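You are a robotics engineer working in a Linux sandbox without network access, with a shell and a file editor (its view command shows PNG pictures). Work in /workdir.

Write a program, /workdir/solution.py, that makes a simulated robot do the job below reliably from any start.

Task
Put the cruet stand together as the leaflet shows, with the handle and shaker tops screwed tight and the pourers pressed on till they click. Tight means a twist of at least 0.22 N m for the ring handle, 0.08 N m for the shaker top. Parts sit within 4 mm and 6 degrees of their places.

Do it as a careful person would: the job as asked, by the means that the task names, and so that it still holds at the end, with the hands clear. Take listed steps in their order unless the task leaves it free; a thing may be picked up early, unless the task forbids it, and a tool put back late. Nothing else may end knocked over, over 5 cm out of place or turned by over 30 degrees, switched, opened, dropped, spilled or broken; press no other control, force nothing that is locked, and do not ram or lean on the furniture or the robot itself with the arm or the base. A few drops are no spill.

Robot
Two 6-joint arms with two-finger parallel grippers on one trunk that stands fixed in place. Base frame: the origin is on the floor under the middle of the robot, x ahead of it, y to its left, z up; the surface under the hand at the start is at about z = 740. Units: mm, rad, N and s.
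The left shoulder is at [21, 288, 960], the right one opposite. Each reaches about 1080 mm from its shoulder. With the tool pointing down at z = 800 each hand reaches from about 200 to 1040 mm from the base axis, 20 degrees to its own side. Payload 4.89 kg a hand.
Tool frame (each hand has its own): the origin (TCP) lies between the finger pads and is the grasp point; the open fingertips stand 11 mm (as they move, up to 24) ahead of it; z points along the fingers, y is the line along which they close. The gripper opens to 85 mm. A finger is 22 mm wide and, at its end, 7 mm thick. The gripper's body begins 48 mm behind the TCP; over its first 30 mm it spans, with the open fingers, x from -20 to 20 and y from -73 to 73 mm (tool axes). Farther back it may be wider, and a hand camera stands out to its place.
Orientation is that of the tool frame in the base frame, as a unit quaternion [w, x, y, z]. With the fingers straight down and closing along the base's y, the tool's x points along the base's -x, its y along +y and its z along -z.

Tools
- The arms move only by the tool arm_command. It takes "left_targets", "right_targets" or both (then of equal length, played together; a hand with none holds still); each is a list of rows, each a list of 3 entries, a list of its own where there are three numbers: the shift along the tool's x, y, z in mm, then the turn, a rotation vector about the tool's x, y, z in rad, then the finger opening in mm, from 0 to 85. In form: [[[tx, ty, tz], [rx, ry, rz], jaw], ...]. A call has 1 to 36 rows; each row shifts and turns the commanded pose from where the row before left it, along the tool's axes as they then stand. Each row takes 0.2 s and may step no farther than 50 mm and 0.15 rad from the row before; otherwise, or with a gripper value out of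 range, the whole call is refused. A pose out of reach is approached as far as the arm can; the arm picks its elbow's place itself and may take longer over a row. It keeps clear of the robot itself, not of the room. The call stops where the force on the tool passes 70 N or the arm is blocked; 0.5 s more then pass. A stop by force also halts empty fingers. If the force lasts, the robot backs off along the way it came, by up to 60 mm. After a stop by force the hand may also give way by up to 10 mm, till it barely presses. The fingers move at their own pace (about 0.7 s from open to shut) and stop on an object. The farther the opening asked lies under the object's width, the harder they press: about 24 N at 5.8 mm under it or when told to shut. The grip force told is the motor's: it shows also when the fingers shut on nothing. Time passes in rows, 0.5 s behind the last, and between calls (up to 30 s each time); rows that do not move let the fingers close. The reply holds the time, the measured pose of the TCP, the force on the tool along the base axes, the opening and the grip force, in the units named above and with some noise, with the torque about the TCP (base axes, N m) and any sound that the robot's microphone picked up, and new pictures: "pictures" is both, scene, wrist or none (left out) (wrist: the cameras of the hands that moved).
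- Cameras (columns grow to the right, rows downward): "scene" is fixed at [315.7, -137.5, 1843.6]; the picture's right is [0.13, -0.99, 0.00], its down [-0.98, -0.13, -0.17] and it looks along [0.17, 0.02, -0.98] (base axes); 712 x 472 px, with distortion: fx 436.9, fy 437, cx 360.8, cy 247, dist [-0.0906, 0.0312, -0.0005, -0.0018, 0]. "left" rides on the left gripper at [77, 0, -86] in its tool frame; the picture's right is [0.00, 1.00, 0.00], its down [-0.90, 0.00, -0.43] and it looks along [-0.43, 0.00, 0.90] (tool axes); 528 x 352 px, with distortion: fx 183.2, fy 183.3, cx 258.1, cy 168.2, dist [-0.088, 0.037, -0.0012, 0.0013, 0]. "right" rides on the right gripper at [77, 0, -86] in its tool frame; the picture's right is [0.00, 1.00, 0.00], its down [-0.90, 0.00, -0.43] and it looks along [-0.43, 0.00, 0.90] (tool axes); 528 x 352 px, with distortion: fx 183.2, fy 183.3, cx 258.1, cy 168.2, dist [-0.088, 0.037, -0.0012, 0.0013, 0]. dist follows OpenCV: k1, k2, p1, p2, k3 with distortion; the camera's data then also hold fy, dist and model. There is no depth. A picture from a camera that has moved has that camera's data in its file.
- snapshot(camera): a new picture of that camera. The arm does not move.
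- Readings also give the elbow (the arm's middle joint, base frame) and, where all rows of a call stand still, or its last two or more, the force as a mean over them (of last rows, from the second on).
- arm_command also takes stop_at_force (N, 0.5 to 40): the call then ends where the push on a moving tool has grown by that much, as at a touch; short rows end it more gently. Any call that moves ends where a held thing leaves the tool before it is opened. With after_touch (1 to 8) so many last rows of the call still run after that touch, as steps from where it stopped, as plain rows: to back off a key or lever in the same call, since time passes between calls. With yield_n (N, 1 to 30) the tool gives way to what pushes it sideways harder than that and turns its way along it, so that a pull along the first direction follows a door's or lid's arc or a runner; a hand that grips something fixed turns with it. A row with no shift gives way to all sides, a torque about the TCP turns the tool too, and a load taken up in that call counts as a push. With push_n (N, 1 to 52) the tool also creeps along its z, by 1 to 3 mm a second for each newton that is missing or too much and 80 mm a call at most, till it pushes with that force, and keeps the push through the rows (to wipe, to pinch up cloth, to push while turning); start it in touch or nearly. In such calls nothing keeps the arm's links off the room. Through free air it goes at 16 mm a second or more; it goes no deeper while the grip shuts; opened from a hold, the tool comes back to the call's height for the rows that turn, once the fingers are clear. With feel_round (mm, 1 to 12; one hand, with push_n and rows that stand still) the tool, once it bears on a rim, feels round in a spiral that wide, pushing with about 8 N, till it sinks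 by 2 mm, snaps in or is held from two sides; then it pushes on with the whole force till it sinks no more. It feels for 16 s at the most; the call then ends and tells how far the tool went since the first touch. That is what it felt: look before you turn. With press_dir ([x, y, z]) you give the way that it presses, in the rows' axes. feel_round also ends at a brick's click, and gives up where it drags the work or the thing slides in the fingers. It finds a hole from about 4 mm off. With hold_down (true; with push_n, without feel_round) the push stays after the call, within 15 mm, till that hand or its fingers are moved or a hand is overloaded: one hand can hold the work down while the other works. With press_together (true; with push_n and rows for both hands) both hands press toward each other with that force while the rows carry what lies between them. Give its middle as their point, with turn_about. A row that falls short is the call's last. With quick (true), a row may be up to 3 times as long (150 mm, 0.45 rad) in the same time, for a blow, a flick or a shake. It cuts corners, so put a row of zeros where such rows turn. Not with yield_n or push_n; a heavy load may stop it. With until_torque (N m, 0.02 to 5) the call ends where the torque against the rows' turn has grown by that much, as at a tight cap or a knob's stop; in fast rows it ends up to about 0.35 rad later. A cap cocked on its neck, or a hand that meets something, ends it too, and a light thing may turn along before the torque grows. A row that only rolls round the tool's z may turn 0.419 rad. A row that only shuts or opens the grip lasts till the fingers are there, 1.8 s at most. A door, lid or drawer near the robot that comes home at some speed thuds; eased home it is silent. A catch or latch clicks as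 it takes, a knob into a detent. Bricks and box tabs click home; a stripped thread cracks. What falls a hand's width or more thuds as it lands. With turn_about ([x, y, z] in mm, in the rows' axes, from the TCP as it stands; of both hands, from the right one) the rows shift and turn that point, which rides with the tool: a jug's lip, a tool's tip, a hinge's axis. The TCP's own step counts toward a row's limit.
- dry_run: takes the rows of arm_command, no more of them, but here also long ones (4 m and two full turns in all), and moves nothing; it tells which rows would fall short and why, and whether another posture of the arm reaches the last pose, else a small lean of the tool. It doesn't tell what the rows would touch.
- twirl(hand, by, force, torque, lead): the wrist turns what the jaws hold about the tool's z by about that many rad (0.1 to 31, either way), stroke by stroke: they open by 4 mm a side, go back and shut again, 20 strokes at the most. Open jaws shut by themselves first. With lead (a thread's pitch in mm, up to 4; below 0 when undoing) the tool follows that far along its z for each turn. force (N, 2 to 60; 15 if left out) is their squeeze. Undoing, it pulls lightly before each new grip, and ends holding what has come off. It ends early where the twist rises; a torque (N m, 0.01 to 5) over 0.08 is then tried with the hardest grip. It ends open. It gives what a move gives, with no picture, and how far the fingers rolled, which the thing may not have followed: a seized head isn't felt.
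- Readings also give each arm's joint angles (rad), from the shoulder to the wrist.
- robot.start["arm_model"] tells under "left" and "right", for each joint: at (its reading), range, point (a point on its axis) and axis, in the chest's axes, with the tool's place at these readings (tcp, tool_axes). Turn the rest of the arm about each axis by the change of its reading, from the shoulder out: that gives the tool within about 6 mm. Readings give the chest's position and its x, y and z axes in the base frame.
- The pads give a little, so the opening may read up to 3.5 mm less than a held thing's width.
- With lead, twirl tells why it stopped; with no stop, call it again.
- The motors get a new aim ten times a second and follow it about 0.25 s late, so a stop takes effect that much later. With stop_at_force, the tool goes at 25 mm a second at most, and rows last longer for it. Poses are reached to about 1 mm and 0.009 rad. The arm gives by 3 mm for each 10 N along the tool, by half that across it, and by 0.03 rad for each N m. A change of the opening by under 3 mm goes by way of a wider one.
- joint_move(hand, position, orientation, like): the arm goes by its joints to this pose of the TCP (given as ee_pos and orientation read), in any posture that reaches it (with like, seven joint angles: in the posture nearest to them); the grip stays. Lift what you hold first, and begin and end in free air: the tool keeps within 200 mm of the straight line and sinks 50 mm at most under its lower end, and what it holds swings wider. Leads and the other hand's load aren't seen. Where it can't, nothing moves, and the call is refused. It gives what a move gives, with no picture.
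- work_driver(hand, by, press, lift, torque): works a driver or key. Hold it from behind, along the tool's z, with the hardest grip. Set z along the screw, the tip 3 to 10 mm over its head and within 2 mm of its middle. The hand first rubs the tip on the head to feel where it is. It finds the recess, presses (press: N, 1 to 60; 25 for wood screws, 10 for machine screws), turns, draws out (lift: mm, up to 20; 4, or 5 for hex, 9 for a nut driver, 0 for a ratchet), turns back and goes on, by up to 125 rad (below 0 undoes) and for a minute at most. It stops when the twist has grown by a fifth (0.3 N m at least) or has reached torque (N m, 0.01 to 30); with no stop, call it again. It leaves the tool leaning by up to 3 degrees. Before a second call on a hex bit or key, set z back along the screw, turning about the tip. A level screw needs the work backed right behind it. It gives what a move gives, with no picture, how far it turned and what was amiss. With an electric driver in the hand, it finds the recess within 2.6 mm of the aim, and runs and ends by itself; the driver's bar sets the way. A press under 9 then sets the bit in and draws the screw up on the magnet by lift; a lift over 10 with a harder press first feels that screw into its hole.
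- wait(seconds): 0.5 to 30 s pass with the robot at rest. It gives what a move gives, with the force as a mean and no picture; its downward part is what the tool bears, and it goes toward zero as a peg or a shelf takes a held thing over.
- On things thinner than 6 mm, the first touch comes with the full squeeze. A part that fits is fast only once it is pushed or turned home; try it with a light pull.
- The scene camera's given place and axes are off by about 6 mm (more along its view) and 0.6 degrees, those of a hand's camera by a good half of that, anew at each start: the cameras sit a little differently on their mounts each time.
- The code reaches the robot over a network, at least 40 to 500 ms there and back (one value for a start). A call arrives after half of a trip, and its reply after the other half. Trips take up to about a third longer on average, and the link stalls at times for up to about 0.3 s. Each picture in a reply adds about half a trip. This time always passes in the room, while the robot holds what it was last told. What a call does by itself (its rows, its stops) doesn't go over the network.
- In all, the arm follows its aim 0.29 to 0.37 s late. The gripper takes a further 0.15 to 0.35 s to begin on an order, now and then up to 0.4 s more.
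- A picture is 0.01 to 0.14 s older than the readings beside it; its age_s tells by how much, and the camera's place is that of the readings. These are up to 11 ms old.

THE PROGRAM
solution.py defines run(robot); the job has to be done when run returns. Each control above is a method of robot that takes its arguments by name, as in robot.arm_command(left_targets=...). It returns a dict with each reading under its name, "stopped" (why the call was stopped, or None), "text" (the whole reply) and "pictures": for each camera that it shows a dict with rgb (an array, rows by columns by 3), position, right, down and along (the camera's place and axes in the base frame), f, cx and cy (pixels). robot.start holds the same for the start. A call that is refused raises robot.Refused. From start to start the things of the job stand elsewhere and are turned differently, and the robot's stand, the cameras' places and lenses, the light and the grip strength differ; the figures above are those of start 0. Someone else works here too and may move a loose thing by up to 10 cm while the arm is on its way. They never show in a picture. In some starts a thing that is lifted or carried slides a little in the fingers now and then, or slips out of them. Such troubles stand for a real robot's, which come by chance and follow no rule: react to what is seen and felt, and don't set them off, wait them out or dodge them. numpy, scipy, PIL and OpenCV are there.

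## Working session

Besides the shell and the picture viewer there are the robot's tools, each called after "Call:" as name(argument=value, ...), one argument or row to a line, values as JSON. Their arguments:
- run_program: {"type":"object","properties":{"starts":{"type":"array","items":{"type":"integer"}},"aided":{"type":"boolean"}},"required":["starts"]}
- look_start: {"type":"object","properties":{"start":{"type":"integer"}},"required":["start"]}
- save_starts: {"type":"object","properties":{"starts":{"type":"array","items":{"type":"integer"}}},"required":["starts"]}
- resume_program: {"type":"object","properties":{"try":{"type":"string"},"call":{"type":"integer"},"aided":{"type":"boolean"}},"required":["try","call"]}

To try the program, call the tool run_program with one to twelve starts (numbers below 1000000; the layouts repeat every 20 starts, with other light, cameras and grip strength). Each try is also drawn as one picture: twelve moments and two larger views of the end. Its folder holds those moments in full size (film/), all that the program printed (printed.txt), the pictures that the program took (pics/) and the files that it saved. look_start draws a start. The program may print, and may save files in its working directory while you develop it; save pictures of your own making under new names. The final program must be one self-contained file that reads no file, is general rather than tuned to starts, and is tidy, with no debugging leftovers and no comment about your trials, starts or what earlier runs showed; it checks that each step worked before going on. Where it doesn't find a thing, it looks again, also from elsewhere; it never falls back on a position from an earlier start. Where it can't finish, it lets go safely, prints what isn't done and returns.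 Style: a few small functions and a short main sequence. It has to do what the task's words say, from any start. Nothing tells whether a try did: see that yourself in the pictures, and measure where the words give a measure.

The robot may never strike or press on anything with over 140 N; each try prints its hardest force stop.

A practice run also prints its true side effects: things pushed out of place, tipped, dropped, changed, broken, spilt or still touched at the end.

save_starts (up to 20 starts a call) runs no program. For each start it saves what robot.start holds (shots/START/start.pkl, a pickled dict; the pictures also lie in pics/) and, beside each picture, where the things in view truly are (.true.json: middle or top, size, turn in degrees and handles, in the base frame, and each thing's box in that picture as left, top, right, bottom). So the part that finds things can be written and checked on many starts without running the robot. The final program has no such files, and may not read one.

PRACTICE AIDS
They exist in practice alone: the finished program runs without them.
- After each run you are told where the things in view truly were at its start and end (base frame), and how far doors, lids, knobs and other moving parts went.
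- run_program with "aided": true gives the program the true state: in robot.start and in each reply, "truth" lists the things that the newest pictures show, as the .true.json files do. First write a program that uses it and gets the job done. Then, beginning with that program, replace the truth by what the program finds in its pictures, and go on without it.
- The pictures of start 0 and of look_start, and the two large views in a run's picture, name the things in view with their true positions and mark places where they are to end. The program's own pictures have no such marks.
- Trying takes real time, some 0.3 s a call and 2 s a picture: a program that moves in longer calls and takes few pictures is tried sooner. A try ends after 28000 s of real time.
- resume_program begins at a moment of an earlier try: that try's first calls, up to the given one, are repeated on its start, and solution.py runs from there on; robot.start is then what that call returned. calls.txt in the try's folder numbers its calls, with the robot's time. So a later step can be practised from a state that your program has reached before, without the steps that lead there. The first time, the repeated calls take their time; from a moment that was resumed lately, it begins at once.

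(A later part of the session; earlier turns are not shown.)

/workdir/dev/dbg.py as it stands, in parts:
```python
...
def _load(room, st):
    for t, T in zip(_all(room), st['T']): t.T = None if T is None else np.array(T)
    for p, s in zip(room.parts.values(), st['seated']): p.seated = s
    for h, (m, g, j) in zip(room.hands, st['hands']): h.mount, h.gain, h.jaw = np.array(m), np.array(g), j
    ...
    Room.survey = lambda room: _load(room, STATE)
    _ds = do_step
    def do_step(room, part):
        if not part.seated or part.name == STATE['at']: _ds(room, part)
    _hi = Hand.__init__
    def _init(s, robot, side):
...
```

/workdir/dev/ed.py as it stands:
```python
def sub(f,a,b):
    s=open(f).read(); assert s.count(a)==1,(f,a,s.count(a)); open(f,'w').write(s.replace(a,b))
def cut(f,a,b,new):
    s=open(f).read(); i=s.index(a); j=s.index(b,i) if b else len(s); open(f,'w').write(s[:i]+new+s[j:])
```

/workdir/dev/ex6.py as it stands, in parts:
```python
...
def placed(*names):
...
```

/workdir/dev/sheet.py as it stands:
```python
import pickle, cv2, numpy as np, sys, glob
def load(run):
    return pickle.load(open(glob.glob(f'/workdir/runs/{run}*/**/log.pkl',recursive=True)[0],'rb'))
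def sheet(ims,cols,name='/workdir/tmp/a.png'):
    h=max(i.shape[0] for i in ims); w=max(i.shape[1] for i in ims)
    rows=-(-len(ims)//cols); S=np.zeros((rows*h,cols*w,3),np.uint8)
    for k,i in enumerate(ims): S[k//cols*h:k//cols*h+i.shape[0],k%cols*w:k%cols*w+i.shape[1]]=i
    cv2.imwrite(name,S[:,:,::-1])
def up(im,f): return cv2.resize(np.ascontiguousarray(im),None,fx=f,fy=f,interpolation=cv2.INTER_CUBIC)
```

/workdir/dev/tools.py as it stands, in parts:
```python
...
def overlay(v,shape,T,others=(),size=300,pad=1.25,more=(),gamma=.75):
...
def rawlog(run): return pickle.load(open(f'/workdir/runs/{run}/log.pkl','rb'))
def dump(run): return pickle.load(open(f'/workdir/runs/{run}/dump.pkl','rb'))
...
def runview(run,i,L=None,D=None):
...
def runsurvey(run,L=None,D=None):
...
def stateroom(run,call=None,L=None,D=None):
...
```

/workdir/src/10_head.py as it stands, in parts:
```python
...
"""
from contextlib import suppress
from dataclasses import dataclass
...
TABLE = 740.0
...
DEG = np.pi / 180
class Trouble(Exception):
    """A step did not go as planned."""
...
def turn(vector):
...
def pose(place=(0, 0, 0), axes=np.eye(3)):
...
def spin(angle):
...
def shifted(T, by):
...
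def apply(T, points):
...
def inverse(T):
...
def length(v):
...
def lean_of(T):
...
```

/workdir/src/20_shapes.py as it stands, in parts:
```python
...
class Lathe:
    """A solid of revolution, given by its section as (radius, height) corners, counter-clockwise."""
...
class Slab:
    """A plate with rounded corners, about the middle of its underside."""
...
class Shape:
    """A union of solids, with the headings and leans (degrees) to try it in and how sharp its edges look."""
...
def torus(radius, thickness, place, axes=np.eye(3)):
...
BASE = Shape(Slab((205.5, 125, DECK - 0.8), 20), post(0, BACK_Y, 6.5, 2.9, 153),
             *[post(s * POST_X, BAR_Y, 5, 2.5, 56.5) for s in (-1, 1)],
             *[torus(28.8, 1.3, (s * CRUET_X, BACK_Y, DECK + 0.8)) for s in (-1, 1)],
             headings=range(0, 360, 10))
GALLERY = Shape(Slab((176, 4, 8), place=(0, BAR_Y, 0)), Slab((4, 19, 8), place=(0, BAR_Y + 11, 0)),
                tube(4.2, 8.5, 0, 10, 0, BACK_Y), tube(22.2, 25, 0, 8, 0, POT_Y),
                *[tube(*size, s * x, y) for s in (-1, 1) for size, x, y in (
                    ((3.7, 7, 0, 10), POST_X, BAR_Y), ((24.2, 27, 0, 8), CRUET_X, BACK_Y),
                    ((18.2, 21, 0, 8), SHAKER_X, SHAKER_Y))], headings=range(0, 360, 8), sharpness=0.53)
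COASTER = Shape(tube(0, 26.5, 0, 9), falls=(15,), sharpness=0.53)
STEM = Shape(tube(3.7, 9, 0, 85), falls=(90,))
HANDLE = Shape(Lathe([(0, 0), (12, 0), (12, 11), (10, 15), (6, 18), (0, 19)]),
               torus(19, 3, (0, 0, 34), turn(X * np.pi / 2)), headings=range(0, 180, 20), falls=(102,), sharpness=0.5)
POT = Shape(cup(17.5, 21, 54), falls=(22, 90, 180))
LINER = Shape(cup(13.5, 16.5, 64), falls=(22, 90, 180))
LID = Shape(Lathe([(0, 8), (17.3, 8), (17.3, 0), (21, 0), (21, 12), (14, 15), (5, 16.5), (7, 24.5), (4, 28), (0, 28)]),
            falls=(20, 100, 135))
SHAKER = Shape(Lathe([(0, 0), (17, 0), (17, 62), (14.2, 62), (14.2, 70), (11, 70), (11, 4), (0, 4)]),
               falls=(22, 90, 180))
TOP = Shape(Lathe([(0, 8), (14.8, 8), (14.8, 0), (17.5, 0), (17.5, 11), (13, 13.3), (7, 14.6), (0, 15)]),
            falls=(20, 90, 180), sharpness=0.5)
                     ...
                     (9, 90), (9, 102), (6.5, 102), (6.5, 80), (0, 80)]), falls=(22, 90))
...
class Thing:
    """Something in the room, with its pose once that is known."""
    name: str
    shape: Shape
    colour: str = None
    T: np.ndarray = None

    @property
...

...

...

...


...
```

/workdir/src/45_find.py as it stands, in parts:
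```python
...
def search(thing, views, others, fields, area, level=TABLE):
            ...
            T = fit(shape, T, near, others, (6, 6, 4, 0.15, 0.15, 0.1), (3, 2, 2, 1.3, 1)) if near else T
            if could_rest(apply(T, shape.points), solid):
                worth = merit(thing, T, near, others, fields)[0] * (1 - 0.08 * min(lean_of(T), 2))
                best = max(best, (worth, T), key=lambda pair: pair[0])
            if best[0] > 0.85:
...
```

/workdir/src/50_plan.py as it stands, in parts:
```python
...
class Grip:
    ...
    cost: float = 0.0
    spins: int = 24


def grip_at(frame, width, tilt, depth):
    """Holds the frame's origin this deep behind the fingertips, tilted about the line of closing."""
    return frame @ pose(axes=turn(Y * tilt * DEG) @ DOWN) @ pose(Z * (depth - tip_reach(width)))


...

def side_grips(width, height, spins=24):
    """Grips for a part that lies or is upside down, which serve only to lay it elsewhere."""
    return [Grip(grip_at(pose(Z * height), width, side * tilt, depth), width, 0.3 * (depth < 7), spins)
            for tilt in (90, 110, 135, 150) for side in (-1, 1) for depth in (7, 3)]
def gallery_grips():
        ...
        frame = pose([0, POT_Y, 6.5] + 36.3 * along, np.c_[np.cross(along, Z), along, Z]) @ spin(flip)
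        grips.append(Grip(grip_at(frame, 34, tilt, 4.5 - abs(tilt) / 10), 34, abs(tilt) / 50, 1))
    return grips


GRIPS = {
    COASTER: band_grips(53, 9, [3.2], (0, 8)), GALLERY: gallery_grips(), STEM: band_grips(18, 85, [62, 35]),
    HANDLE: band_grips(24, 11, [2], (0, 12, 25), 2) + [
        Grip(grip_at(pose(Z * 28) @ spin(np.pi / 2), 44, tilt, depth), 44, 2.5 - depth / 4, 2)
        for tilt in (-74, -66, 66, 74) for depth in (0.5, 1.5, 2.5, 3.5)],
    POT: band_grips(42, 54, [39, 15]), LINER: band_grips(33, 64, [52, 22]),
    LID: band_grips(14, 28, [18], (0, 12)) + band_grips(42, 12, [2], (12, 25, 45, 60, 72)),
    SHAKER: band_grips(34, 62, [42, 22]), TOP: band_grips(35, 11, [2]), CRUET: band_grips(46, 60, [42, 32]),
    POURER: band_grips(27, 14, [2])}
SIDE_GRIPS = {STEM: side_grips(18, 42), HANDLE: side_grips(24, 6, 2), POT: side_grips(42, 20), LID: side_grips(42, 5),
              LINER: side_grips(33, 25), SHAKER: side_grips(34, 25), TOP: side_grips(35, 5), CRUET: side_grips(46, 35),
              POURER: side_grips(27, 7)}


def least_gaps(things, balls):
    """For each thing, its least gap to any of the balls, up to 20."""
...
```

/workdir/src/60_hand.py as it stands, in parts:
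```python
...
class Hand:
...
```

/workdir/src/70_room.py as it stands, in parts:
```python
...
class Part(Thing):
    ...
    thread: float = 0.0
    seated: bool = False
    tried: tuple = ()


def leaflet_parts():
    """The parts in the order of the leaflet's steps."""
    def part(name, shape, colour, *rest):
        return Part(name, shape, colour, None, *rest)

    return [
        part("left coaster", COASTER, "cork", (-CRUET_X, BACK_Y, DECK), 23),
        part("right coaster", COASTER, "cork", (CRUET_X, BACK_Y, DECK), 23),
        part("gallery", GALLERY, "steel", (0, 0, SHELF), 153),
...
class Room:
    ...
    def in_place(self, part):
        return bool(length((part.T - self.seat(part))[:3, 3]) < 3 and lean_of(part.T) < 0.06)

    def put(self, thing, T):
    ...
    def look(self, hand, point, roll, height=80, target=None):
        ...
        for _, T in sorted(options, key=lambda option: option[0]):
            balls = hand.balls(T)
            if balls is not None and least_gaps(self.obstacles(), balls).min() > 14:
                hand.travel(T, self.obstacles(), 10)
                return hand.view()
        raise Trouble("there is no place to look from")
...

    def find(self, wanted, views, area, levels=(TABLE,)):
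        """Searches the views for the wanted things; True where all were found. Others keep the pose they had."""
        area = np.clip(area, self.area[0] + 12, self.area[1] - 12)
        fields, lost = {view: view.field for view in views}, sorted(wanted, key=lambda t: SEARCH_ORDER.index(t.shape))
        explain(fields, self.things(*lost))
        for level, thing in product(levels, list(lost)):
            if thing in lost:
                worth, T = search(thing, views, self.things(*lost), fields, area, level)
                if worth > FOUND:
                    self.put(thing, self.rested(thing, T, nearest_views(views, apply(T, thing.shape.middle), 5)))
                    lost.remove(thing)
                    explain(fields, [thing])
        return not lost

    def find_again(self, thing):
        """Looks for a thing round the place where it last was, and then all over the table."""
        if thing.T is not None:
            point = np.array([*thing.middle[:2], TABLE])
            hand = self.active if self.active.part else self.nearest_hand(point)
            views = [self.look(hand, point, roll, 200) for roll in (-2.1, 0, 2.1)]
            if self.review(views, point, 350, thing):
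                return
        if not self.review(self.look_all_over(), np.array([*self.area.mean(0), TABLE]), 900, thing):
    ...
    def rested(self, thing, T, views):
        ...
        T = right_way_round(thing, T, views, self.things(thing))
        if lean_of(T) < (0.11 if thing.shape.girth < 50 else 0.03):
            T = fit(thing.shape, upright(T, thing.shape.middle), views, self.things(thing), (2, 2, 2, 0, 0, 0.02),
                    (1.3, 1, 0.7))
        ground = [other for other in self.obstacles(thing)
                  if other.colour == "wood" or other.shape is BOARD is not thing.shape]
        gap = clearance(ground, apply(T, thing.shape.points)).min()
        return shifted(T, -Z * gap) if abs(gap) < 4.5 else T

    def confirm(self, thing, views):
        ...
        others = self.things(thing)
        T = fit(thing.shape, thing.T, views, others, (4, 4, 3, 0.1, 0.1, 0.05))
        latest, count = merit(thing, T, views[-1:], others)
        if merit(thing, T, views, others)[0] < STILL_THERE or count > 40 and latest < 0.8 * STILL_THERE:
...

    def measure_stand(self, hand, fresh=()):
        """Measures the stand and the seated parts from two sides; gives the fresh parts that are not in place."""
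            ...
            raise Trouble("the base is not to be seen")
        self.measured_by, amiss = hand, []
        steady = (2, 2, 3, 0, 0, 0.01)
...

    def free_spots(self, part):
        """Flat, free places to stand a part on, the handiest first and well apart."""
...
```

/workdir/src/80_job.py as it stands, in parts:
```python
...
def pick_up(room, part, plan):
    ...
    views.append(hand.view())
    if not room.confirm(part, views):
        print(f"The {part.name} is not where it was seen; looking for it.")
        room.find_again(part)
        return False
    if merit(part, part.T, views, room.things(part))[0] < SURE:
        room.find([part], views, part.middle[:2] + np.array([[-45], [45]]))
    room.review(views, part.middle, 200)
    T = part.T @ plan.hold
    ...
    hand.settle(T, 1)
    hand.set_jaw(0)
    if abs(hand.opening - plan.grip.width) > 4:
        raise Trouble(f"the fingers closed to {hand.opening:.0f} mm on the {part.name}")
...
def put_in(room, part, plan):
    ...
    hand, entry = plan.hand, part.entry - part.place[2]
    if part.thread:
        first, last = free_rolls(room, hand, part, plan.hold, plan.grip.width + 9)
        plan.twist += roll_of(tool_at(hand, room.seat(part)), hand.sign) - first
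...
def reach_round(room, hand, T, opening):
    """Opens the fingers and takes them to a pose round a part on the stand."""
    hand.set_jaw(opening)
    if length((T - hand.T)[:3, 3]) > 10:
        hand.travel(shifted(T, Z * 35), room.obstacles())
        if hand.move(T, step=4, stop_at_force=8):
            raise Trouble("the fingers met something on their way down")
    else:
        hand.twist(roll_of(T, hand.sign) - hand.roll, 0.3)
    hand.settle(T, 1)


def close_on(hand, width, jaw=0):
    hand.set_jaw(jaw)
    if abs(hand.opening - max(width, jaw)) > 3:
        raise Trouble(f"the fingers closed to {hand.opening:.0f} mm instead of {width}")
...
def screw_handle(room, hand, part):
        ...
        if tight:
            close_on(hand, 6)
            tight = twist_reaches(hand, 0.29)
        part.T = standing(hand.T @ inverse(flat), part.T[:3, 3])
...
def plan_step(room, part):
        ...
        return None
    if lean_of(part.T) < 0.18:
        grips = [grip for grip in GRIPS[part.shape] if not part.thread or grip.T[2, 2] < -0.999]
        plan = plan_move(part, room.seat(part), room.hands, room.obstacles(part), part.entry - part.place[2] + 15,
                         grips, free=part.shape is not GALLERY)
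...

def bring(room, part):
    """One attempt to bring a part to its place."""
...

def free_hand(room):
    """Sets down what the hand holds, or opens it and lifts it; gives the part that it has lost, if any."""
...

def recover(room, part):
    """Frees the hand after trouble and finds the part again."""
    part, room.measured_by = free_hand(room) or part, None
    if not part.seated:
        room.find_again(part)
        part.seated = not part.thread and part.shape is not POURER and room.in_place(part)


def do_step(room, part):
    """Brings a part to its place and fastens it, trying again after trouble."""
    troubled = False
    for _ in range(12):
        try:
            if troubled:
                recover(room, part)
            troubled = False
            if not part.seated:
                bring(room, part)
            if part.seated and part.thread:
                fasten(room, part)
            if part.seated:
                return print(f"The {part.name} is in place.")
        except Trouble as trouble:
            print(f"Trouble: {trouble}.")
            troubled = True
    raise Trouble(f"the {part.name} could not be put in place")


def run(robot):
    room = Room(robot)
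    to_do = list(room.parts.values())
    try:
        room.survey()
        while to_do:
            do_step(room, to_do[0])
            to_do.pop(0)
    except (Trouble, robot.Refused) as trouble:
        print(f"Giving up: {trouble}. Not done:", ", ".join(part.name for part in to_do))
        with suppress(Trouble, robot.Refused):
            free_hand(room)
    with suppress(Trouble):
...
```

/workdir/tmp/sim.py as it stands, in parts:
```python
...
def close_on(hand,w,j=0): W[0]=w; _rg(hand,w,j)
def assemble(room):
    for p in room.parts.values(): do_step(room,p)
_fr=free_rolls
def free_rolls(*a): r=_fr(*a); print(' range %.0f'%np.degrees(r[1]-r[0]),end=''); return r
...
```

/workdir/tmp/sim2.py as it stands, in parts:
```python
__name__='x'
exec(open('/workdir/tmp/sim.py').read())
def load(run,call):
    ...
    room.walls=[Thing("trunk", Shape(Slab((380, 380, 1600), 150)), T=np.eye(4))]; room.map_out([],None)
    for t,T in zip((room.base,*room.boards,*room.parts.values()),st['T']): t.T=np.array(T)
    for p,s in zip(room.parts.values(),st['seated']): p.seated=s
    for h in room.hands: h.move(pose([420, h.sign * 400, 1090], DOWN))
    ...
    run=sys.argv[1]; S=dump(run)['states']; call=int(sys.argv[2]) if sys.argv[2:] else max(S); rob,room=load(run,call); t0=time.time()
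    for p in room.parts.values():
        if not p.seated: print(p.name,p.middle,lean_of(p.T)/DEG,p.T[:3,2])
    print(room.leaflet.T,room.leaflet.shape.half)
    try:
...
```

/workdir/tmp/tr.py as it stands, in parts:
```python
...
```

```bash
cd /workdir; cp -r src tmp/src_020; cat > tmp/ed1.py <<'E'
exec(open('dev/ed.py').read())
# --- things remember where they were looked for in vain
sub('src/20_shapes.py','''    """Something in the room, with its pose once that is known."""
    name: str
    shape: Shape
    colour: str = None
    T: np.ndarray = None
''','''    """Something in the room, with its pose once that is known and the places where a close look did not show it."""
    name: str
    shape: Shape
    colour: str = None
    T: np.ndarray = None
    refuted: tuple = ()
''')
sub('src/45_find.py','''            if could_rest(apply(T, shape.points), solid):
                worth = merit(thing, T, near, others, fields)[0] * (1 - 0.08 * min(lean_of(T), 2))
''','''            middle = apply(T, shape.middle)
            if could_rest(apply(T, shape.points), solid) and (abs(middle[:2] - area.mean(0)) < np.ptp(area, 0) / 2).all():
                worth = merit(thing, T, near, others, fields)[0] * (1 - 0.08 * min(lean_of(T), 2))
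                worth *= 0.75 ** sum(length(middle - place) < 25 for place in thing.refuted)
''')
sub('src/45_find.py','''            if could_rest(apply(T, shape.points), solid) and (abs(middle[:2] - area.mean(0)) < np.ptp(area, 0) / 2).all():
''','''            if (np.clip(middle[:2], *area) == middle[:2]).all() and could_rest(apply(T, shape.points), solid):
''')
# --- grips
sub('src/50_plan.py','''        grips.append(Grip(grip_at(frame, 34, tilt, 4.5 - abs(tilt) / 10), 34, abs(tilt) / 50, 1))
    return grips
''','''        grips.append(Grip(grip_at(frame, 34, tilt, 5.5 - abs(tilt) / 6.5), 34, abs(tilt) / 25, 1))
    return grips


def foot_grips(*ways):
    """Grips across the foot of a handle that lies on its ring, each given by its tilt, height and depth."""
    return [Grip(grip_at(pose(Z * height) @ spin(np.pi / 2), 24, side * tilt, depth - less), 24, 1.5 + less / 4, 2)
            for tilt, height, depth in ways for side in (-1, 1) for less in (0, 3)]
''')
cut('src/50_plan.py','GRIPS = {\n    COASTER','def least_gaps','''GRIPS = {
    COASTER: band_grips(53, 9, [3.2], (0, 8)), GALLERY: gallery_grips(), STEM: band_grips(18, 85, [62, 35]),
    HANDLE: band_grips(24, 11, [1.2], (0, 12, 25), 2) + foot_grips((50, 0, 4), (60, 1.5, 5), (70, 2.5, 6.5)),
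    POT: band_grips(42, 54, [39, 15]), LINER: band_grips(33, 64, [52, 22]),
    LID: band_grips(14, 28, [18], (0, 12)) + band_grips(42, 12, [1.2], (12, 25, 45, 60, 72)),
    SHAKER: band_grips(34, 62, [42, 22]), TOP: band_grips(35, 11, [1.2]), CRUET: band_grips(46, 60, [42, 32]),
    POURER: band_grips(27, 14, [1.2])}
SIDE_GRIPS = {
    STEM: side_grips(18, 42), HANDLE: foot_grips((88, 3, 8.5), (103, 3, 7.5), (120, 2, 5), (135, 4, 3)),
    POT: side_grips(42, 20), LINER: side_grips(33, 25), LID: side_grips(42, 5), SHAKER: side_grips(34, 25),
    TOP: side_grips(35, 5), CRUET: side_grips(46, 35), POURER: side_grips(27, 7)}


''')
sub('src/50_plan.py','''def side_grips(width, height, spins=24):''','''def side_grips(width, height):''')
sub('src/50_plan.py','''width, 0.3 * (depth < 7), spins)''','''width, 0.3 * (depth < 7))''')
# --- room
sub('src/70_room.py','''    seated: bool = False
    tried: tuple = ()
''','''    seated: bool = False
    tight: bool = False
    tried: tuple = ()

    @property
    def done(self):
        return self.seated and (self.tight or not self.thread)

    def miss(self, off):
        """How far an offset from its place counts; a part may stand high on its thread till it is tight."""
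        return length(off - Z * np.clip(off[2], 0, self.thread * (not self.tight)))
''')
sub('src/70_room.py','''        return Part(name, shape, colour, None, *rest)''','''        return Part(name, shape, colour, None, (), *rest)''')
sub('src/70_room.py','''        return bool(length((part.T - self.seat(part))[:3, 3]) < 3 and lean_of(part.T) < 0.06)
''','''        return bool(part.miss((part.T - self.seat(part))[:3, 3]) < 3 and lean_of(part.T) < 0.06)

    def exposed(self):
        """The seated parts that nothing holds, so that a falling thing may knock them out of place."""
        return [part for part in self.parts.values() if part.seated
                and (part.shape is LID or part.shape is COASTER and not self.parts["gallery"].seated)]
''')
sub('src/70_room.py','''            balls = hand.balls(T)
            if balls is not None and least_gaps(self.obstacles(), balls).min() > 14:
''','''            balls = hand.balls(T)
            if balls is not None and least_gaps(self.obstacles(), balls).min() > 14 \\
                    and risk(T, 25, hand.sign, self.obstacles()) < np.inf:
''')
cut('src/70_room.py','    def find(self','    def find_again','''    def find(self, wanted, views, area, levels=(TABLE,)):
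        """Searches the views for the wanted things; True where all were found. Others keep the pose they had.
        Small things of which the views are not sure wait till the rest have been placed."""
        area = np.clip(area, self.area[0] + 18, self.area[1] - 18)
        fields, lost = {view: view.field for view in views}, sorted(wanted, key=lambda t: SEARCH_ORDER.index(t.shape))
        explain(fields, self.things(*lost))
        queue = [(thing, SURE if thing.shape.girth < 50 and thing is not lost[-1] else FOUND) for thing in lost]
        for thing, least in queue:
            worth, T = 0.0, None
            for level in levels:
                if worth < SURE:
                    found = search(thing, views, self.things(*lost), fields, area, level)
                    worth, T = found if found[0] > worth else (worth, T)
            if worth > least:
                self.put(thing, self.rested(thing, T, nearest_views(views, apply(T, thing.shape.middle), 5)))
                lost.remove(thing)
                explain(fields, [thing])
            elif least > FOUND:
                queue.append((thing, FOUND))
        return not lost

''')
sub('src/70_room.py','''        if lean_of(T) < (0.11 if thing.shape.girth < 50 else 0.03):
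''','''        if lean_of(T) < (0.03 if thing.shape is GALLERY else 0.11):
''')
sub('src/70_room.py','''        T = fit(thing.shape, thing.T, views, others, (4, 4, 3, 0.1, 0.1, 0.05))
''','''        slack = (4, 4, 0.5, 0, 0, 0.05) if thing is self.base else (4, 4, 3, 0.1, 0.1, 0.05)
        T = fit(thing.shape, thing.T, views, others, slack)
''')
cut('src/70_room.py','''        self.measured_by, amiss = hand, []''','    def free_spots','''        self.measured_by = hand
        seen = fit(BASE, self.base.T, views, self.things(self.base), (2, 2, 3, 0, 0, 0.01), (1.3, 1))
        guides = [part.guide for part in self.parts.values() if not part.seated]
        watched = [part for part in self.parts.values() if part in fresh or part.seated and part.name in guides]
        return [part for part in watched if not self.seen_in_place(part, views, seen) and part in fresh]

    def seen_in_place(self, part, views, base):
        """Whether the views show a part in its place on the base, as they show that; notes its play."""
        others, T = self.things(part), part.T
        if part.shape is HANDLE:
            T = max((T @ spin(a) for a in np.arange(18) * np.pi / 18), key=lambda T: merit(part, T, views, others)[0])
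        T = fit(part.shape, T, views, others, (3, 3, 3, 0, 0, 0.05 if part.shape is HANDLE else 0.01), (4, 3, 2, 1.3, 1))
        if part.miss(apply(inverse(base), T[:3, 3]) - part.place) > 3.8 \\
                or merit(part, T, views, others)[0] < 0.8 * STILL_THERE:
            return False
        seat = self.seat(part)[:3, 3]
        play = (T[:3, 3] - seat) * (X + Y)
        part.T = pose(seat + play * np.interp(length(play), [1.2, 3], [0.8, 0]), T[:3, :3])
        return True

''')
# --- job
sub('src/80_job.py','''        print(f"The {part.name} is not where it was seen; looking for it.")
        room.find_again(part)
        return False
    if merit(part, part.T, views, room.things(part))[0] < SURE:
        room.find([part], views, part.middle[:2] + np.array([[-45], [45]]))
''','''@@''')
sub('src/80_job.py','''    if not room.confirm(part, views):
@@''','''    if not room.make_sure(part, views):
        print(f"The {part.name} is not where it was seen; looking for it.")
        part.refuted += (part.middle,)
        room.find_again(part)
        return False
''')
sub('src/70_room.py','''    def measure_stand(self''','''    def make_sure(self, part, views):
        """Confirms a part in close views; where they leave a doubt, it is searched for in them afresh."""
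        if self.confirm(part, views) and merit(part, part.T, views, self.things(part))[0] > SURE:
            return True
        return self.find([part], views, part.middle[:2] + np.array([[-45], [45]])) \\
            or part.shape is COASTER and self.confirm(part, views)

    def measure_stand(self''')
sub('src/80_job.py','''    if part.thread:
        first, last = free_rolls(room, hand, part, plan.hold, plan.grip.width + 9)''','''    screwing = part.thread and plan.grip.straight
    if screwing:
        first, last = free_rolls(room, hand, part, plan.hold, plan.grip.width + 9)''')
sub('src/80_job.py','''    if part.thread:
        hand.twist(last''','''    if screwing:
        hand.twist(last''')
sub('src/50_plan.py','''    spins: int = 24

''','''    spins: int = 24

    @property
    def straight(self):
        return self.T[2, 2] < -0.999

''')
sub('src/80_job.py','''    hand.set_jaw(opening)
    if length((T - hand.T)[:3, 3]) > 10:
        hand.travel(shifted(T, Z * 35), room.obstacles())
        if hand.move(T, step=4, stop_at_force=8):
            raise Trouble("the fingers met something on their way down")
    else:
''','''    if length((T - hand.T)[:3, 3]) > 10:
        hand.travel(shifted(T, Z * 40), room.obstacles())
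        hand.set_jaw(opening)
        if hand.move(T, step=4, stop_at_force=8):
            raise Trouble("the fingers met something on their way down")
    else:
        hand.set_jaw(opening)
''')
sub('src/80_job.py','''    if abs(hand.opening - max(width, jaw)) > 3:''','''    if abs(hand.opening - max(width, jaw)) > 4.5:''')
sub('src/80_job.py','''            close_on(hand, 6)
            tight =''','''            hand.set_jaw(0)
            tight =''')
sub('src/80_job.py','''    if lean_of(part.T) < 0.18:
        grips = [grip for grip in GRIPS[part.shape] if not part.thread or grip.T[2, 2] < -0.999]
''','''    if lean_of(part.T) < 0.18 or part.shape is HANDLE:
        grips = [grip for grip in GRIPS[part.shape] if grip.straight or part.shape is not TOP]
''')
cut('src/80_job.py','def bring','def free_hand','''def locate(room, part):
    """Finds a part that has gone astray; it may have come to rest in its place."""
    part.seated = False
    room.find_again(part)
    part.seated = room.in_place(part) and (part.tight or part.shape is not POURER)
    part.tight &= part.seated


def verify(room, parts):
    """Measures the stand and looks for those of the parts that are not seen in their places."""
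    for part in room.measure_stand(room.active, parts):
        print(f"The {part.name} is not seen in its place; looking for it.")
        locate(room, part)


def bring(room, part):
    """One attempt to bring a part to its place."""
    plan = plan_step(room, part)
    if plan and room.measured_by is not plan.hand:
        room.measure_stand(plan.hand)
    if plan and pick_up(room, part, plan):
        put_in(room, part, plan)
        part.seated, part.tight = True, part.shape is POURER
        verify(room, [part])


def fasten(room, part):
    (screw_handle if part.shape is HANDLE else screw_top)(room, room.active, part)
    part.tight = True
    if room.measure_stand(room.active, [part]):
        part.tight = False
        raise Trouble(f"the {part.name} is tight but not down in its place")


''')
cut('src/80_job.py','def recover',None,'''def recover(room, part):
    """Frees the hand after trouble, finds the part again and checks the stand."""
    lost, room.measured_by = free_hand(room), None
    if lost or not part.seated:
        locate(room, lost or part)
    verify(room, room.exposed() + [part] * part.seated)


def to_do(room):
    return [part for part in room.parts.values() if not part.done]


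def assemble(room):
    """Works on the first part that is not done, and tries again after trouble."""
    attempts, troubled = Counter(), None
    while to_do(room):
        part = to_do(room)[0]
        attempts[part] += 1
        if attempts[part] > 16:
            raise Trouble(f"the {part.name} could not be put in place")
        try:
            if troubled:
                recover(room, troubled)
                troubled = None
            else:
                (fasten if part.seated else bring)(room, part)
        except Trouble as trouble:
            print(f"Trouble: {trouble}.")
            troubled = troubled or part
            attempts[part, str(trouble)] += 1
            if attempts[part, str(trouble)] > 3:
                raise
        if part.done:
            print(f"The {part.name} is in place.")


def run(robot):
    room = Room(robot)
    try:
        room.survey()
        assemble(room)
    except (Trouble, robot.Refused) as trouble:
        print(f"Giving up: {trouble}. Not done:", ", ".join(part.name for part in to_do(room)))
        with suppress(Trouble, robot.Refused):
            free_hand(room)
    with suppress(Trouble):
        room.park(room.active)
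''')
sub('src/10_head.py','from contextlib','from collections import Counter\nfrom contextlib')
# --- dev
cut('dev/dbg.py','''    _ds = do_step''','''    _hi = Hand''','')
sub('dev/dbg.py','''for p, s in zip(room.parts.values(), st['seated']): p.seated = s''','''for p, s in zip(room.parts.values(), st['seated']): p.seated, p.tight = s, s and p.name != st['at']''')
sub('tmp/sim.py','''def assemble(room):
    for p in room.parts.values(): do_step(room,p)
''','')
sub('tmp/sim2.py','''        for p in room.parts.values():
            if not p.seated: do_step(room,p)
''','''        assemble(room)
''')
sub('tmp/sim2.py','''p.seated=s''','''p.seated=p.tight=s''')
E
python3 tmp/ed1.py; awk 'length>120{print FILENAME": "FNR}' src/*.py; (python3 tmp/sim2.py 020_start18 > tmp/o1.txt 2>&1 &  python3 tmp/sim2.py 020_start10 > tmp/o2.txt 2>&1; wait; cat tmp/o1.txt tmp/o2.txt | grep -v "^[a-z ]* \[")
```

```text
src/70_room.py: 292
[[  0.     0.5   -0.86 935.68]
Trouble: no hand can get at the ring handle.
Trouble: no hand can get at the ring handle.
Trouble: no hand can get at the ring handle.
Trouble: no hand can get at the ring handle.
GAVE UP no hand can get at the ring handle
cpu 6.021108388900757
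Traceback (most recent call last):
  File "/workdir/tmp/sim2.py", line 15, in <module>
    if not p.seated: print(p.name,p.middle,lean_of(p.T)/DEG,p.T[:3,2])
                                  ^^^^^^^^
  File "/workdir/src/20_shapes.py", line 169, in middle
    return apply(self.T, self.shape.middle)
  File "/workdir/src/10_head.py", line 53, in apply
    return (np.reshape(points, (-1, 3)) @ T[:3, :3].T + T[:3, 3]).reshape(np.shape(points))
                                          ~^^^^^^^^
IndexError: too many indices for array: array is 0-dimensional, but 2 were indexed
```

```bash
cd /workdir; head -2 runs/020_start10/debug.txt | cut -c1-1100; sed -i 's/t.T=np.array(T)$/t.T=None if T is None else np.array(T)/; s/if not p.seated: print/if not p.seated and p.T is not None: print/' tmp/sim2.py; cat > tmp/e10.py <<'E'
exec(open('/workdir/dev/tools.py').read())
for run in ('020_start18','020_start10'):
    room=stateroom(run,9999); p=room.parts['ring handle']; print(run,p.T,lean_of(p.T)/DEG,p.points[:,2].min())
    print([(t.name,round(float(clearance([t],p.points).min()),1)) for t in room.things(p) if clearance([t],p.points).min()<50])
    for g in GRIPS[HANDLE][5:]+SIDE_GRIPS[HANDLE]:
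        for a in (0,np.pi):
            T=p.T@spin(a)@g.T
            if T[2,2]<-.3:
                out=[]
                for sign in (1,-1):
                    b=placed_balls(T,33,sign,40)
                    out.append('unreach' if b is None else [(t.name,round(float(least_gaps([t],b).min()),1)) for t in room.obstacles() if least_gaps([t],b).min()<1.5]+[round(float((placed_balls(T,24,sign)[:,2]-placed_balls(T,24,sign)[:,3]).min()),1)])
                print('  %.0f'%np.degrees(np.arccos(-g.T[2,2])),g.cost,out)
E
python3 tmp/e10.py
```

```text
[41 90s]   find False [('base', ([736.0, 150.0, 816.0], 0)), ('board', ([766.0, -100.0, 744.0], 0)), ('board', ([761.0, 415.0, 744.0], 0)), ('left coaster', ([611.0, 393.0, 751.0], 12)), ('right coaster', ([853.0, 282.0, 749.0], 10)), ('gallery', ([784.0, 448.0, 754.0], 0)), ('stem', ([865.0, 340.0, 792.0], 0)), ('ring handle', ([852.0, 171.0, 768.0], 0)), ('pot', ([930.0, -125.0, 772.0], 16)), ('liner', ([642.0, -311.0, 772.0], 0)), ('lid', ([864.0, 78.0, 754.0], 0)), ('salt shaker', ([540.0, -177.0, 775.0], 0)), ('pepper shaker', ([756.0, -71.0, 784.0], 0)), ('salt top', ([626.0, -246.0, 747.0], 0)), ('pepper top', ([1011.0, -229.0, 747.0], 0)), ('green cruet', ([555.0, -45.0, 791.0], 0)), ('red cruet', None), ('green pourer', ([573.0, 181.0, 760.0], 0)), ('red pourer', ([636.0, 211.0, 760.0], 0))]
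[41 90s] find cpu 82
020_start18 [[  0.77   0.14  -0.62 607.15]
 [ -0.54  -0.36  -0.76 307.83]
 [ -0.33   0.92  -0.2  751.8 ]
 [  0.     0.     0.     1.  ]] 101.81465048787163 734.4166812898004
[('board', 26.6)]
  50 1.5 [[('table', -4.7), ('ring handle', 1.4), ('liner', -10.5), 736.5], 'unreach']
  50 2.25 [[('table', -3.0), ('liner', -10.8), 738.2], 'unreach']
  50 1.5 [[('table', -4.7), ('ring handle', 1.4), ('liner', -10.5), 735.3], [('table', -4.7), ('ring handle', 1.4), ('liner', -10.5), ('green pourer', -11.5), 735.3]]
  50 2.25 [[('table', -3.0), ('liner', -10.8), 737.1], [('table', -3.0), ('liner', -10.8), ('green pourer', -9.8), 737.1]]
  60 1.5 [[('table', -4.9), ('liner', -10.2), 736.2], 'unreach']
  60 2.25 [[('table', -2.8), ('liner', -11.5), 738.3], 'unreach']
  60 1.5 [[('table', -4.9), ('liner', -10.2), 736.2], [('table', -4.9), ('liner', -10.2), 736.2]]
  60 2.25 [[('table', -2.8), ('liner', -11.5), 738.3], [('table', -2.8), ('liner', -11.5), 738.3]]
  70 1.5 [[('table', -5.4), ('ring handle', 1.4), ('liner', -6.2), 735.7], 'unreach']
  70 2.25 [[('table', -3.0), ('liner', -7.8), 738.1], 'unreach']
  70 1.5 [[('table', -5.4), ('ring handle', 1.4), ('liner', -6.2), 735.7], [('table', -5.4), ('ring handle', 1.4), ('liner', -6.2), 735.7]]
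  70 2.25 [[('table', -3.0), ('liner', -7.8), 738.1], [('table', -3.0), ('liner', -7.8), 738.1]]
  88 1.5 [[('table', -5.5), 735.5], 'unreach']
  88 2.25 [[('table', -2.7), 738.2], 'unreach']
  88 1.5 [[('table', -5.5), 735.5], [('table', -5.5), 735.5]]
  88 2.25 [[('table', -2.7), 738.2], [('table', -2.7), 738.2]]
  103 1.5 [[('table', -2.9), 738.1], 'unreach']
  103 2.25 [[('table', -0.0), 740.9], 'unreach']
  103 1.5 [[('table', -2.9), 738.1], 'unreach']
  103 2.25 [[('table', -0.0), 740.9], 'unreach']
  120 1.5 [[('table', -2.4), 738.6], 'unreach']
  120 2.25 [[('table', 0.3), 741.3], 'unreach']
  120 1.5 [[('table', -2.4), 738.6], 'unreach']
  120 2.25 [[('table', 0.3), 741.3], 'unreach']
  135 1.5 [[('table', -2.9), 738.2], 'unreach']
  135 2.25 [[('table', -0.5), 740.5], 'unreach']
  135 1.5 [[('table', -2.9), 738.2], 'unreach']
  135 2.25 [[('table', -0.5), 740.5], 'unreach']
020_start10 [[  0.63   0.07  -0.77 845.08]
 [ -0.71  -0.36  -0.61 157.68]
 [ -0.32   0.93  -0.18 756.04]
 [  0.     0.     0.     1.  ]] 100.20783690154703 740.0
[('base', -1.4), ('left coaster', 40.7), ('right coaster', 23.1), ('gallery', 40.1), ('stem', 48.9)]
  50 1.5 [[('table', -0.2), ('base', -0.8), ('gallery', -11.9), ('stem', -4.2), 741.0], 'unreach']
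  50 2.25 [[('base', 0.7), ('gallery', -9.5), ('stem', -2.8), 742.7], 'unreach']
  50 1.5 [[('table', -0.2), ('base', -21.0), ('right coaster', -4.7), ('gallery', -23.5), ('stem', -4.2), 741.0], [('table', -0.2), ('base', -21.0), ('right coaster', -4.7), ('gallery', -23.5), ('stem', -4.2), ('pepper shaker', -0.4), 741.0]]
  50 2.25 [[('base', -23.0), ('right coaster', -2.3), ('gallery', -24.1), ('stem', -2.8), 742.7], [('base', -23.0), ('right coaster', -2.3), ('gallery', -24.1), ('stem', -2.8), 742.7]]
  60 1.5 [[('table', -0.3), ('base', -6.6), ('gallery', -2.8), ('stem', -1.9), 740.8], 'unreach']
  60 2.25 [[('base', -4.6), ('gallery', -0.3), ('stem', -1.4), 742.9], 'unreach']
  60 1.5 [[('table', -0.3), ('base', -13.8), ('gallery', -16.2), ('stem', -1.9), 740.8], [('table', -0.3), ('base', -13.8), ('gallery', -16.2), ('stem', -1.9), 740.8]]
  60 2.25 [[('base', -14.5), ('gallery', -16.8), ('stem', -1.4), 742.9], [('base', -14.5), ('gallery', -16.8), ('stem', -1.4), 742.9]]
  70 1.5 [[('table', -0.7), 740.3], 'unreach']
  70 2.25 [[742.7], 'unreach']
  70 1.5 [[('table', -0.7), ('base', -0.9), ('gallery', -3.9), 740.3], [('table', -0.7), ('base', -0.9), ('gallery', -3.9), 740.3]]
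  70 2.25 [[('base', 0.0), ('gallery', -3.0), 742.7], [('base', 0.0), ('gallery', -3.0), 742.7]]
  88 1.5 [[('table', -0.8), 740.1], 'unreach']
  88 2.25 [[742.9], 'unreach']
  88 1.5 [[('table', -0.8), 740.1], 'unreach']
  88 2.25 [[742.9], 'unreach']
  103 1.5 [[('table', 1.4), 742.3], 'unreach']
  103 2.25 ['unreach', 'unreach']
  103 1.5 [[('table', 1.4), 742.3], 'unreach']
  103 2.25 ['unreach', 'unreach']
  120 1.5 ['unreach', 'unreach']
  120 2.25 ['unreach', 'unreach']
  120 1.5 ['unreach', 'unreach']
  120 2.25 ['unreach', 'unreach']
  135 1.5 ['unreach', 'unreach']
  135 2.25 ['unreach', 'unreach']
  135 1.5 ['unreach', 'unreach']
  135 2.25 ['unreach', 'unreach']
```

```bash
cd /workdir; cat > tmp/e11.py <<'E'
exec(open('/workdir/dev/tools.py').read())
ims=[]
for run,ks in (('020_start18',range(165,175)),('020_start10',range(212,221))):
    L=rawlog(run); D=dump(run); room=stateroom(run,9999,L,D); p=room.parts['ring handle']
    vs=[runview(run,k,L,D) for k in ks if L[k][2]['pictures']]
    print([t for t in vs[0].truth if t['name']=='ring handle'] if not isinstance(vs[0].truth,dict) else vs[0].truth)
    if run.endswith('18'): vs+=nearest_views(runsurvey(run,L,D),p.middle,2)
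    for v in vs[:5]: ims.append(overlay(v,HANDLE,p.T,size=240,pad=1.3))
    ims+=[ims[-1]*0]*(-len(ims)%5)
    for v in vs[:5]: ims.append(overlay(v,HANDLE,p.T,size=240,pad=1.3,others=[Thing('',Shape(Slab((900,900,5))),T=pose([*p.middle[:2],790]))]))
    ims+=[ims[-1]*0]*(-len(ims)%5)
sheet(ims,5)
E
python3 tmp/e11.py
```

```text
[{'name': 'ring handle', 'centre': [589.0, 286.0, 748.0], 'size': [44.0, 24.0, 56.0], 'yaw': -39.0, 'tilt': 102, 'foot_top_z': [729.0, 768.0]}]
[{'name': 'ring handle', 'centre': [824.0, 140.0, 748.0], 'size': [44.0, 24.0, 56.0], 'yaw': 129.0, 'tilt': 102, 'foot_top_z': [730.0, 766.0]}]
```

View /workdir/tmp/a.png

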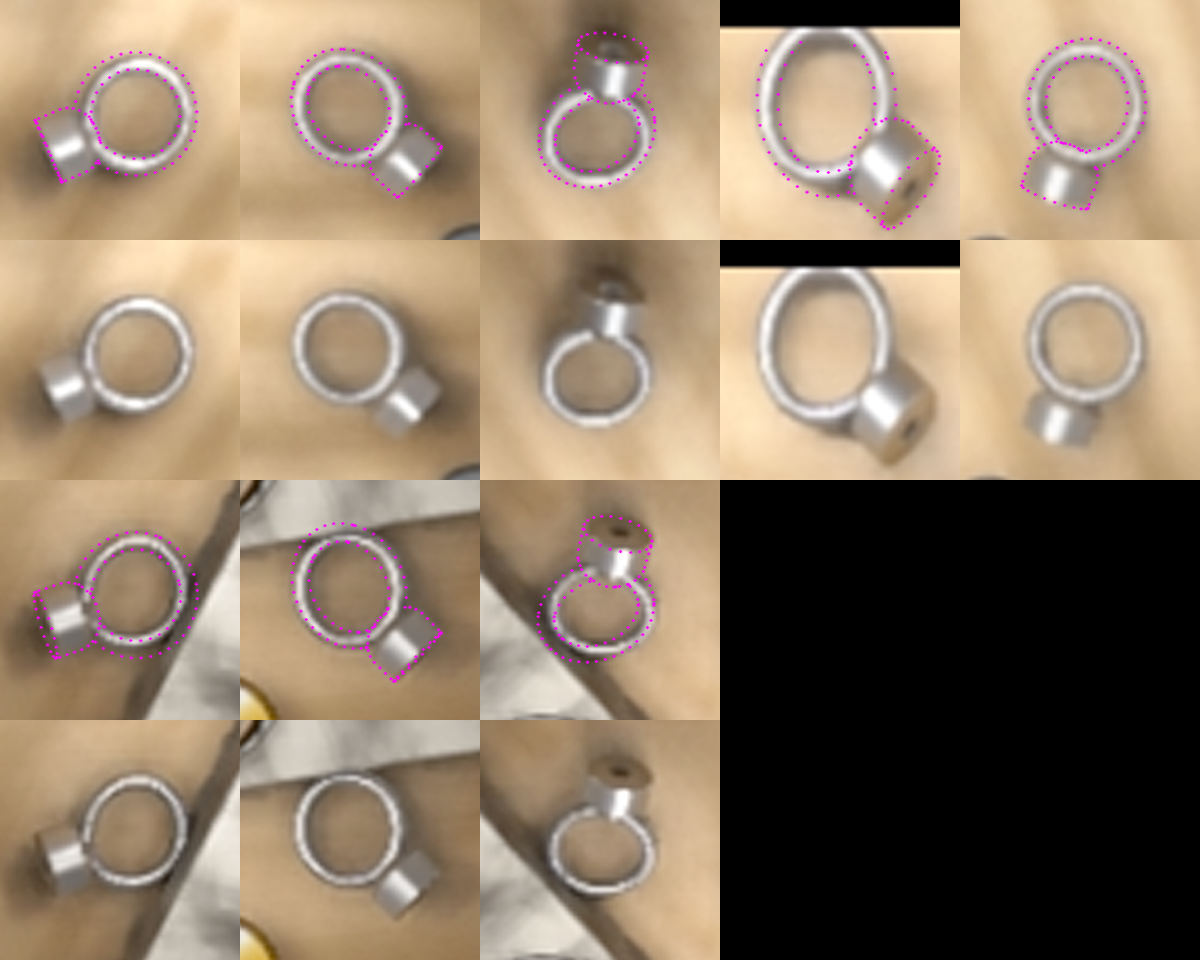

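```bash
cd /workdir; cat > tmp/e12.py <<'E'
exec(open('/workdir/dev/tools.py').read())
cases=[]
for run,ks in (('020_start18',range(165,175)),('020_start10',range(212,221))):
    L=rawlog(run); D=dump(run); room=stateroom(run,9999,L,D); p=room.parts['ring handle']
    T=p.T@spin(np.arctan(-p.T[2,0]/p.T[2,1]))
    cases.append((T,[runview(run,k,L,D) for k in ks if L[k][2]['pictures']][:3]))
for run in ('020_start1','020_start4','020_start9','019_start0','019_start3'):
    L=rawlog(run); D=dump(run)
    for n,name,T in D['fits']:
        if name=='ring handle':
            cases.append((T,[runview(run,k,L,D) for k in range(n-6,n+1) if L[k][2]['pictures']][-2:]))
foots={'dome':[(0, 0), (12, 0), (12, 11), (10, 15), (6, 18), (0, 19)],**{h:[(0,0),(12,0),(12,h),(0,h)] for h in (11,12.5,14,15.5)}}
ims=[]
for f in foots:
  for R,r in ((19,3),(19,2.5),(19.5,2.5)):
    sh=Shape(Lathe(foots[f]),torus(R,r,(0,0,34),turn(X*np.pi/2)),sharpness=.5); th=Thing('',sh,'steel'); out=[]; roll=[]
    for T,vs in cases:
        G=fit(sh,T,vs); out.append(merit(th,G,vs,())[0]); roll.append(G[2,0])
        if (f,r)==(14,3) and len(ims)<10: ims+=[overlay(v,sh,G,size=240,pad=1.2) for v in vs[-2:]]
    print(f,R,r,np.array(out),'%.2f'%np.mean(out),np.array(roll[:2]))
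sheet(ims,5)
E
python3 tmp/e12.py
```

```text
dome 19 3 [1.16 1.13 1.05 0.87 1.   1.   0.98] 1.03 [ 0.05 -0.02]
dome 19 2.5 [1.17 1.16 0.96 0.88 1.   0.98 0.97] 1.02 [-0.07 -0.07]
dome 19.5 2.5 [1.15 1.1  0.91 0.88 0.92 0.94 0.88] 0.97 [ 0.09 -0.03]
11 19 3 [1.07 1.15 1.07 0.91 1.03 1.02 1.  ] 1.04 [-0.02 -0.06]
11 19 2.5 [1.09 1.16 1.01 0.91 1.05 1.02 1.  ] 1.03 [-0.07 -0.07]
11 19.5 2.5 [1.1  1.13 0.95 0.89 0.96 0.97 0.9 ] 0.99 [ 0.08 -0.08]
12.5 19 3 [1.11 1.14 1.06 0.92 1.03 1.04 1.01] 1.04 [ 0.01 -0.05]
12.5 19 2.5 [1.07 1.16 1.02 0.91 1.05 1.04 1.  ] 1.04 [-0.08 -0.07]
12.5 19.5 2.5 [1.09 1.12 0.95 0.89 0.97 0.98 0.91] 0.99 [ 0.07 -0.07]
14 19 3 [1.13 1.12 1.05 0.91 1.   1.03 0.99] 1.03 [ 0.01 -0.04]
14 19 2.5 [1.11 1.16 1.   0.94 1.02 1.02 0.97] 1.03 [-0.03 -0.08]
14 19.5 2.5 [1.1  1.11 0.94 0.88 0.94 0.95 0.89] 0.97 [ 0.08 -0.08]
15.5 19 3 [1.18 1.12 1.03 0.9  0.97 1.01 0.96] 1.03 [-0.01 -0.03]
15.5 19 2.5 [1.17 1.14 0.98 0.94 0.99 0.99 0.93] 1.02 [-0.06 -0.08]
15.5 19.5 2.5 [1.16 1.11 0.94 0.87 0.92 0.93 0.86] 0.97 [ 0.07 -0.05]
```

View /workdir/tmp/a.png

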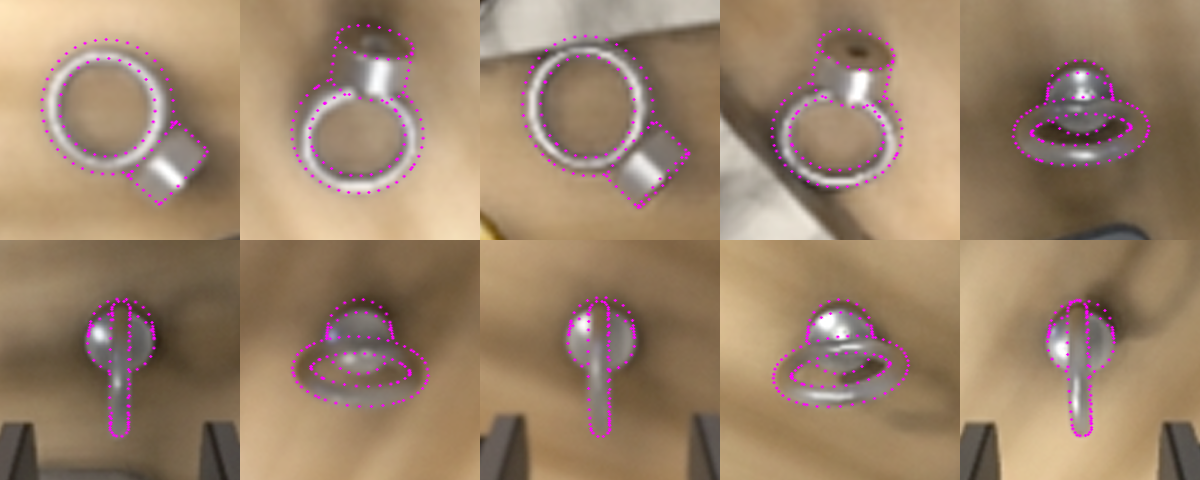

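```bash
cd /workdir; cat > tmp/ed1.py <<'E'
exec(open('dev/ed.py').read())
sub('src/70_room.py','''                    (1.3, 1, 0.7))
        ground''','''                    (1.3, 1, 0.7))
        elif thing.shape is HANDLE and lean_of(T) > 1:
            T = T @ spin(np.arctan(-T[2, 0] / T[2, 1]))
            T = fit(HANDLE, T, views, self.things(thing), (3, 3, 3, 0.03, 0.1, 0.01), frame=T)
        ground''')
sub('src/70_room.py','''if abs(gap) < 4.5 else T''','''if gap < 4.5 else T''')
sub('src/70_room.py','''        T = fit(part.shape, T, views, others, (3, 3, 3, 0, 0, 0.05 if part.shape is HANDLE else 0.01), (4, 3, 2, 1.3, 1))
''','''        slack = (3, 3, 3, 0, 0, 0.05 if part.shape is HANDLE else 0.01)
        T = fit(part.shape, T, views, others, slack, (4, 3, 2, 1.3, 1))
''')
E
python3 tmp/ed1.py; grep -n "find" runs/020_start10/debug.txt | head -4 | cut -c1-200 | tail -2; cat > tmp/e8.py <<'E'
exec(open('/workdir/dev/tools.py').read())
run='020_start10'; L=rawlog(run); D=dump(run); ims=[]
V=runsurvey(run,L,D); room=stateroom(run,None,L,D); p=room.parts['red cruet']; Tt=pose([885,-11,749])
print(len(V),room.leaflet.T,room.leaflet.shape.half,room.area)
vs=nearest_views(V,apply(Tt,p.shape.middle),5); T=fit(p.shape,Tt,vs)
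for v in vs: ims.append(overlay(v,p.shape,T,size=240,pad=1.5)); print(merit(p,T,[v],room.things(p)),length(v.eye-T[:3,3]))
others=[room.leaflet,room.base,*room.boards]; fields={v:v.field for v in V}; explain(fields,others)
print(merit(p,T,vs,others,fields),clearance([room.leaflet],apply(T,p.shape.points)).min())
sheet(ims,5)
E
python3 tmp/e8.py
```

```text
3:[67 200s]   find False [('red cruet', None)]
29:[132 388s]   find True [('right coaster', ([460.0, 114.0, 744.0], 0))]
30 [[  0.01   0.5   -0.86 927.28]
 [ -1.     0.    -0.01 176.86]
 [  0.     0.86   0.5  740.  ]
 [  0.     0.     0.     1.  ]] [229.92 160.    60.  ] [[ 350. -415.]
 [1140.  775.]]
(np.float32(1.1961149), 165) 316.68734197241247
(np.float32(1.1190287), 155) 358.67696352219264
(np.float32(1.0952384), 156) 358.6780614128283
(np.float32(1.0150836), 156) 361.9219329305755
(np.float32(1.1039113), 90) 370.861616089935
(np.float32(0.3294808), 722) 18.851819676748335
```

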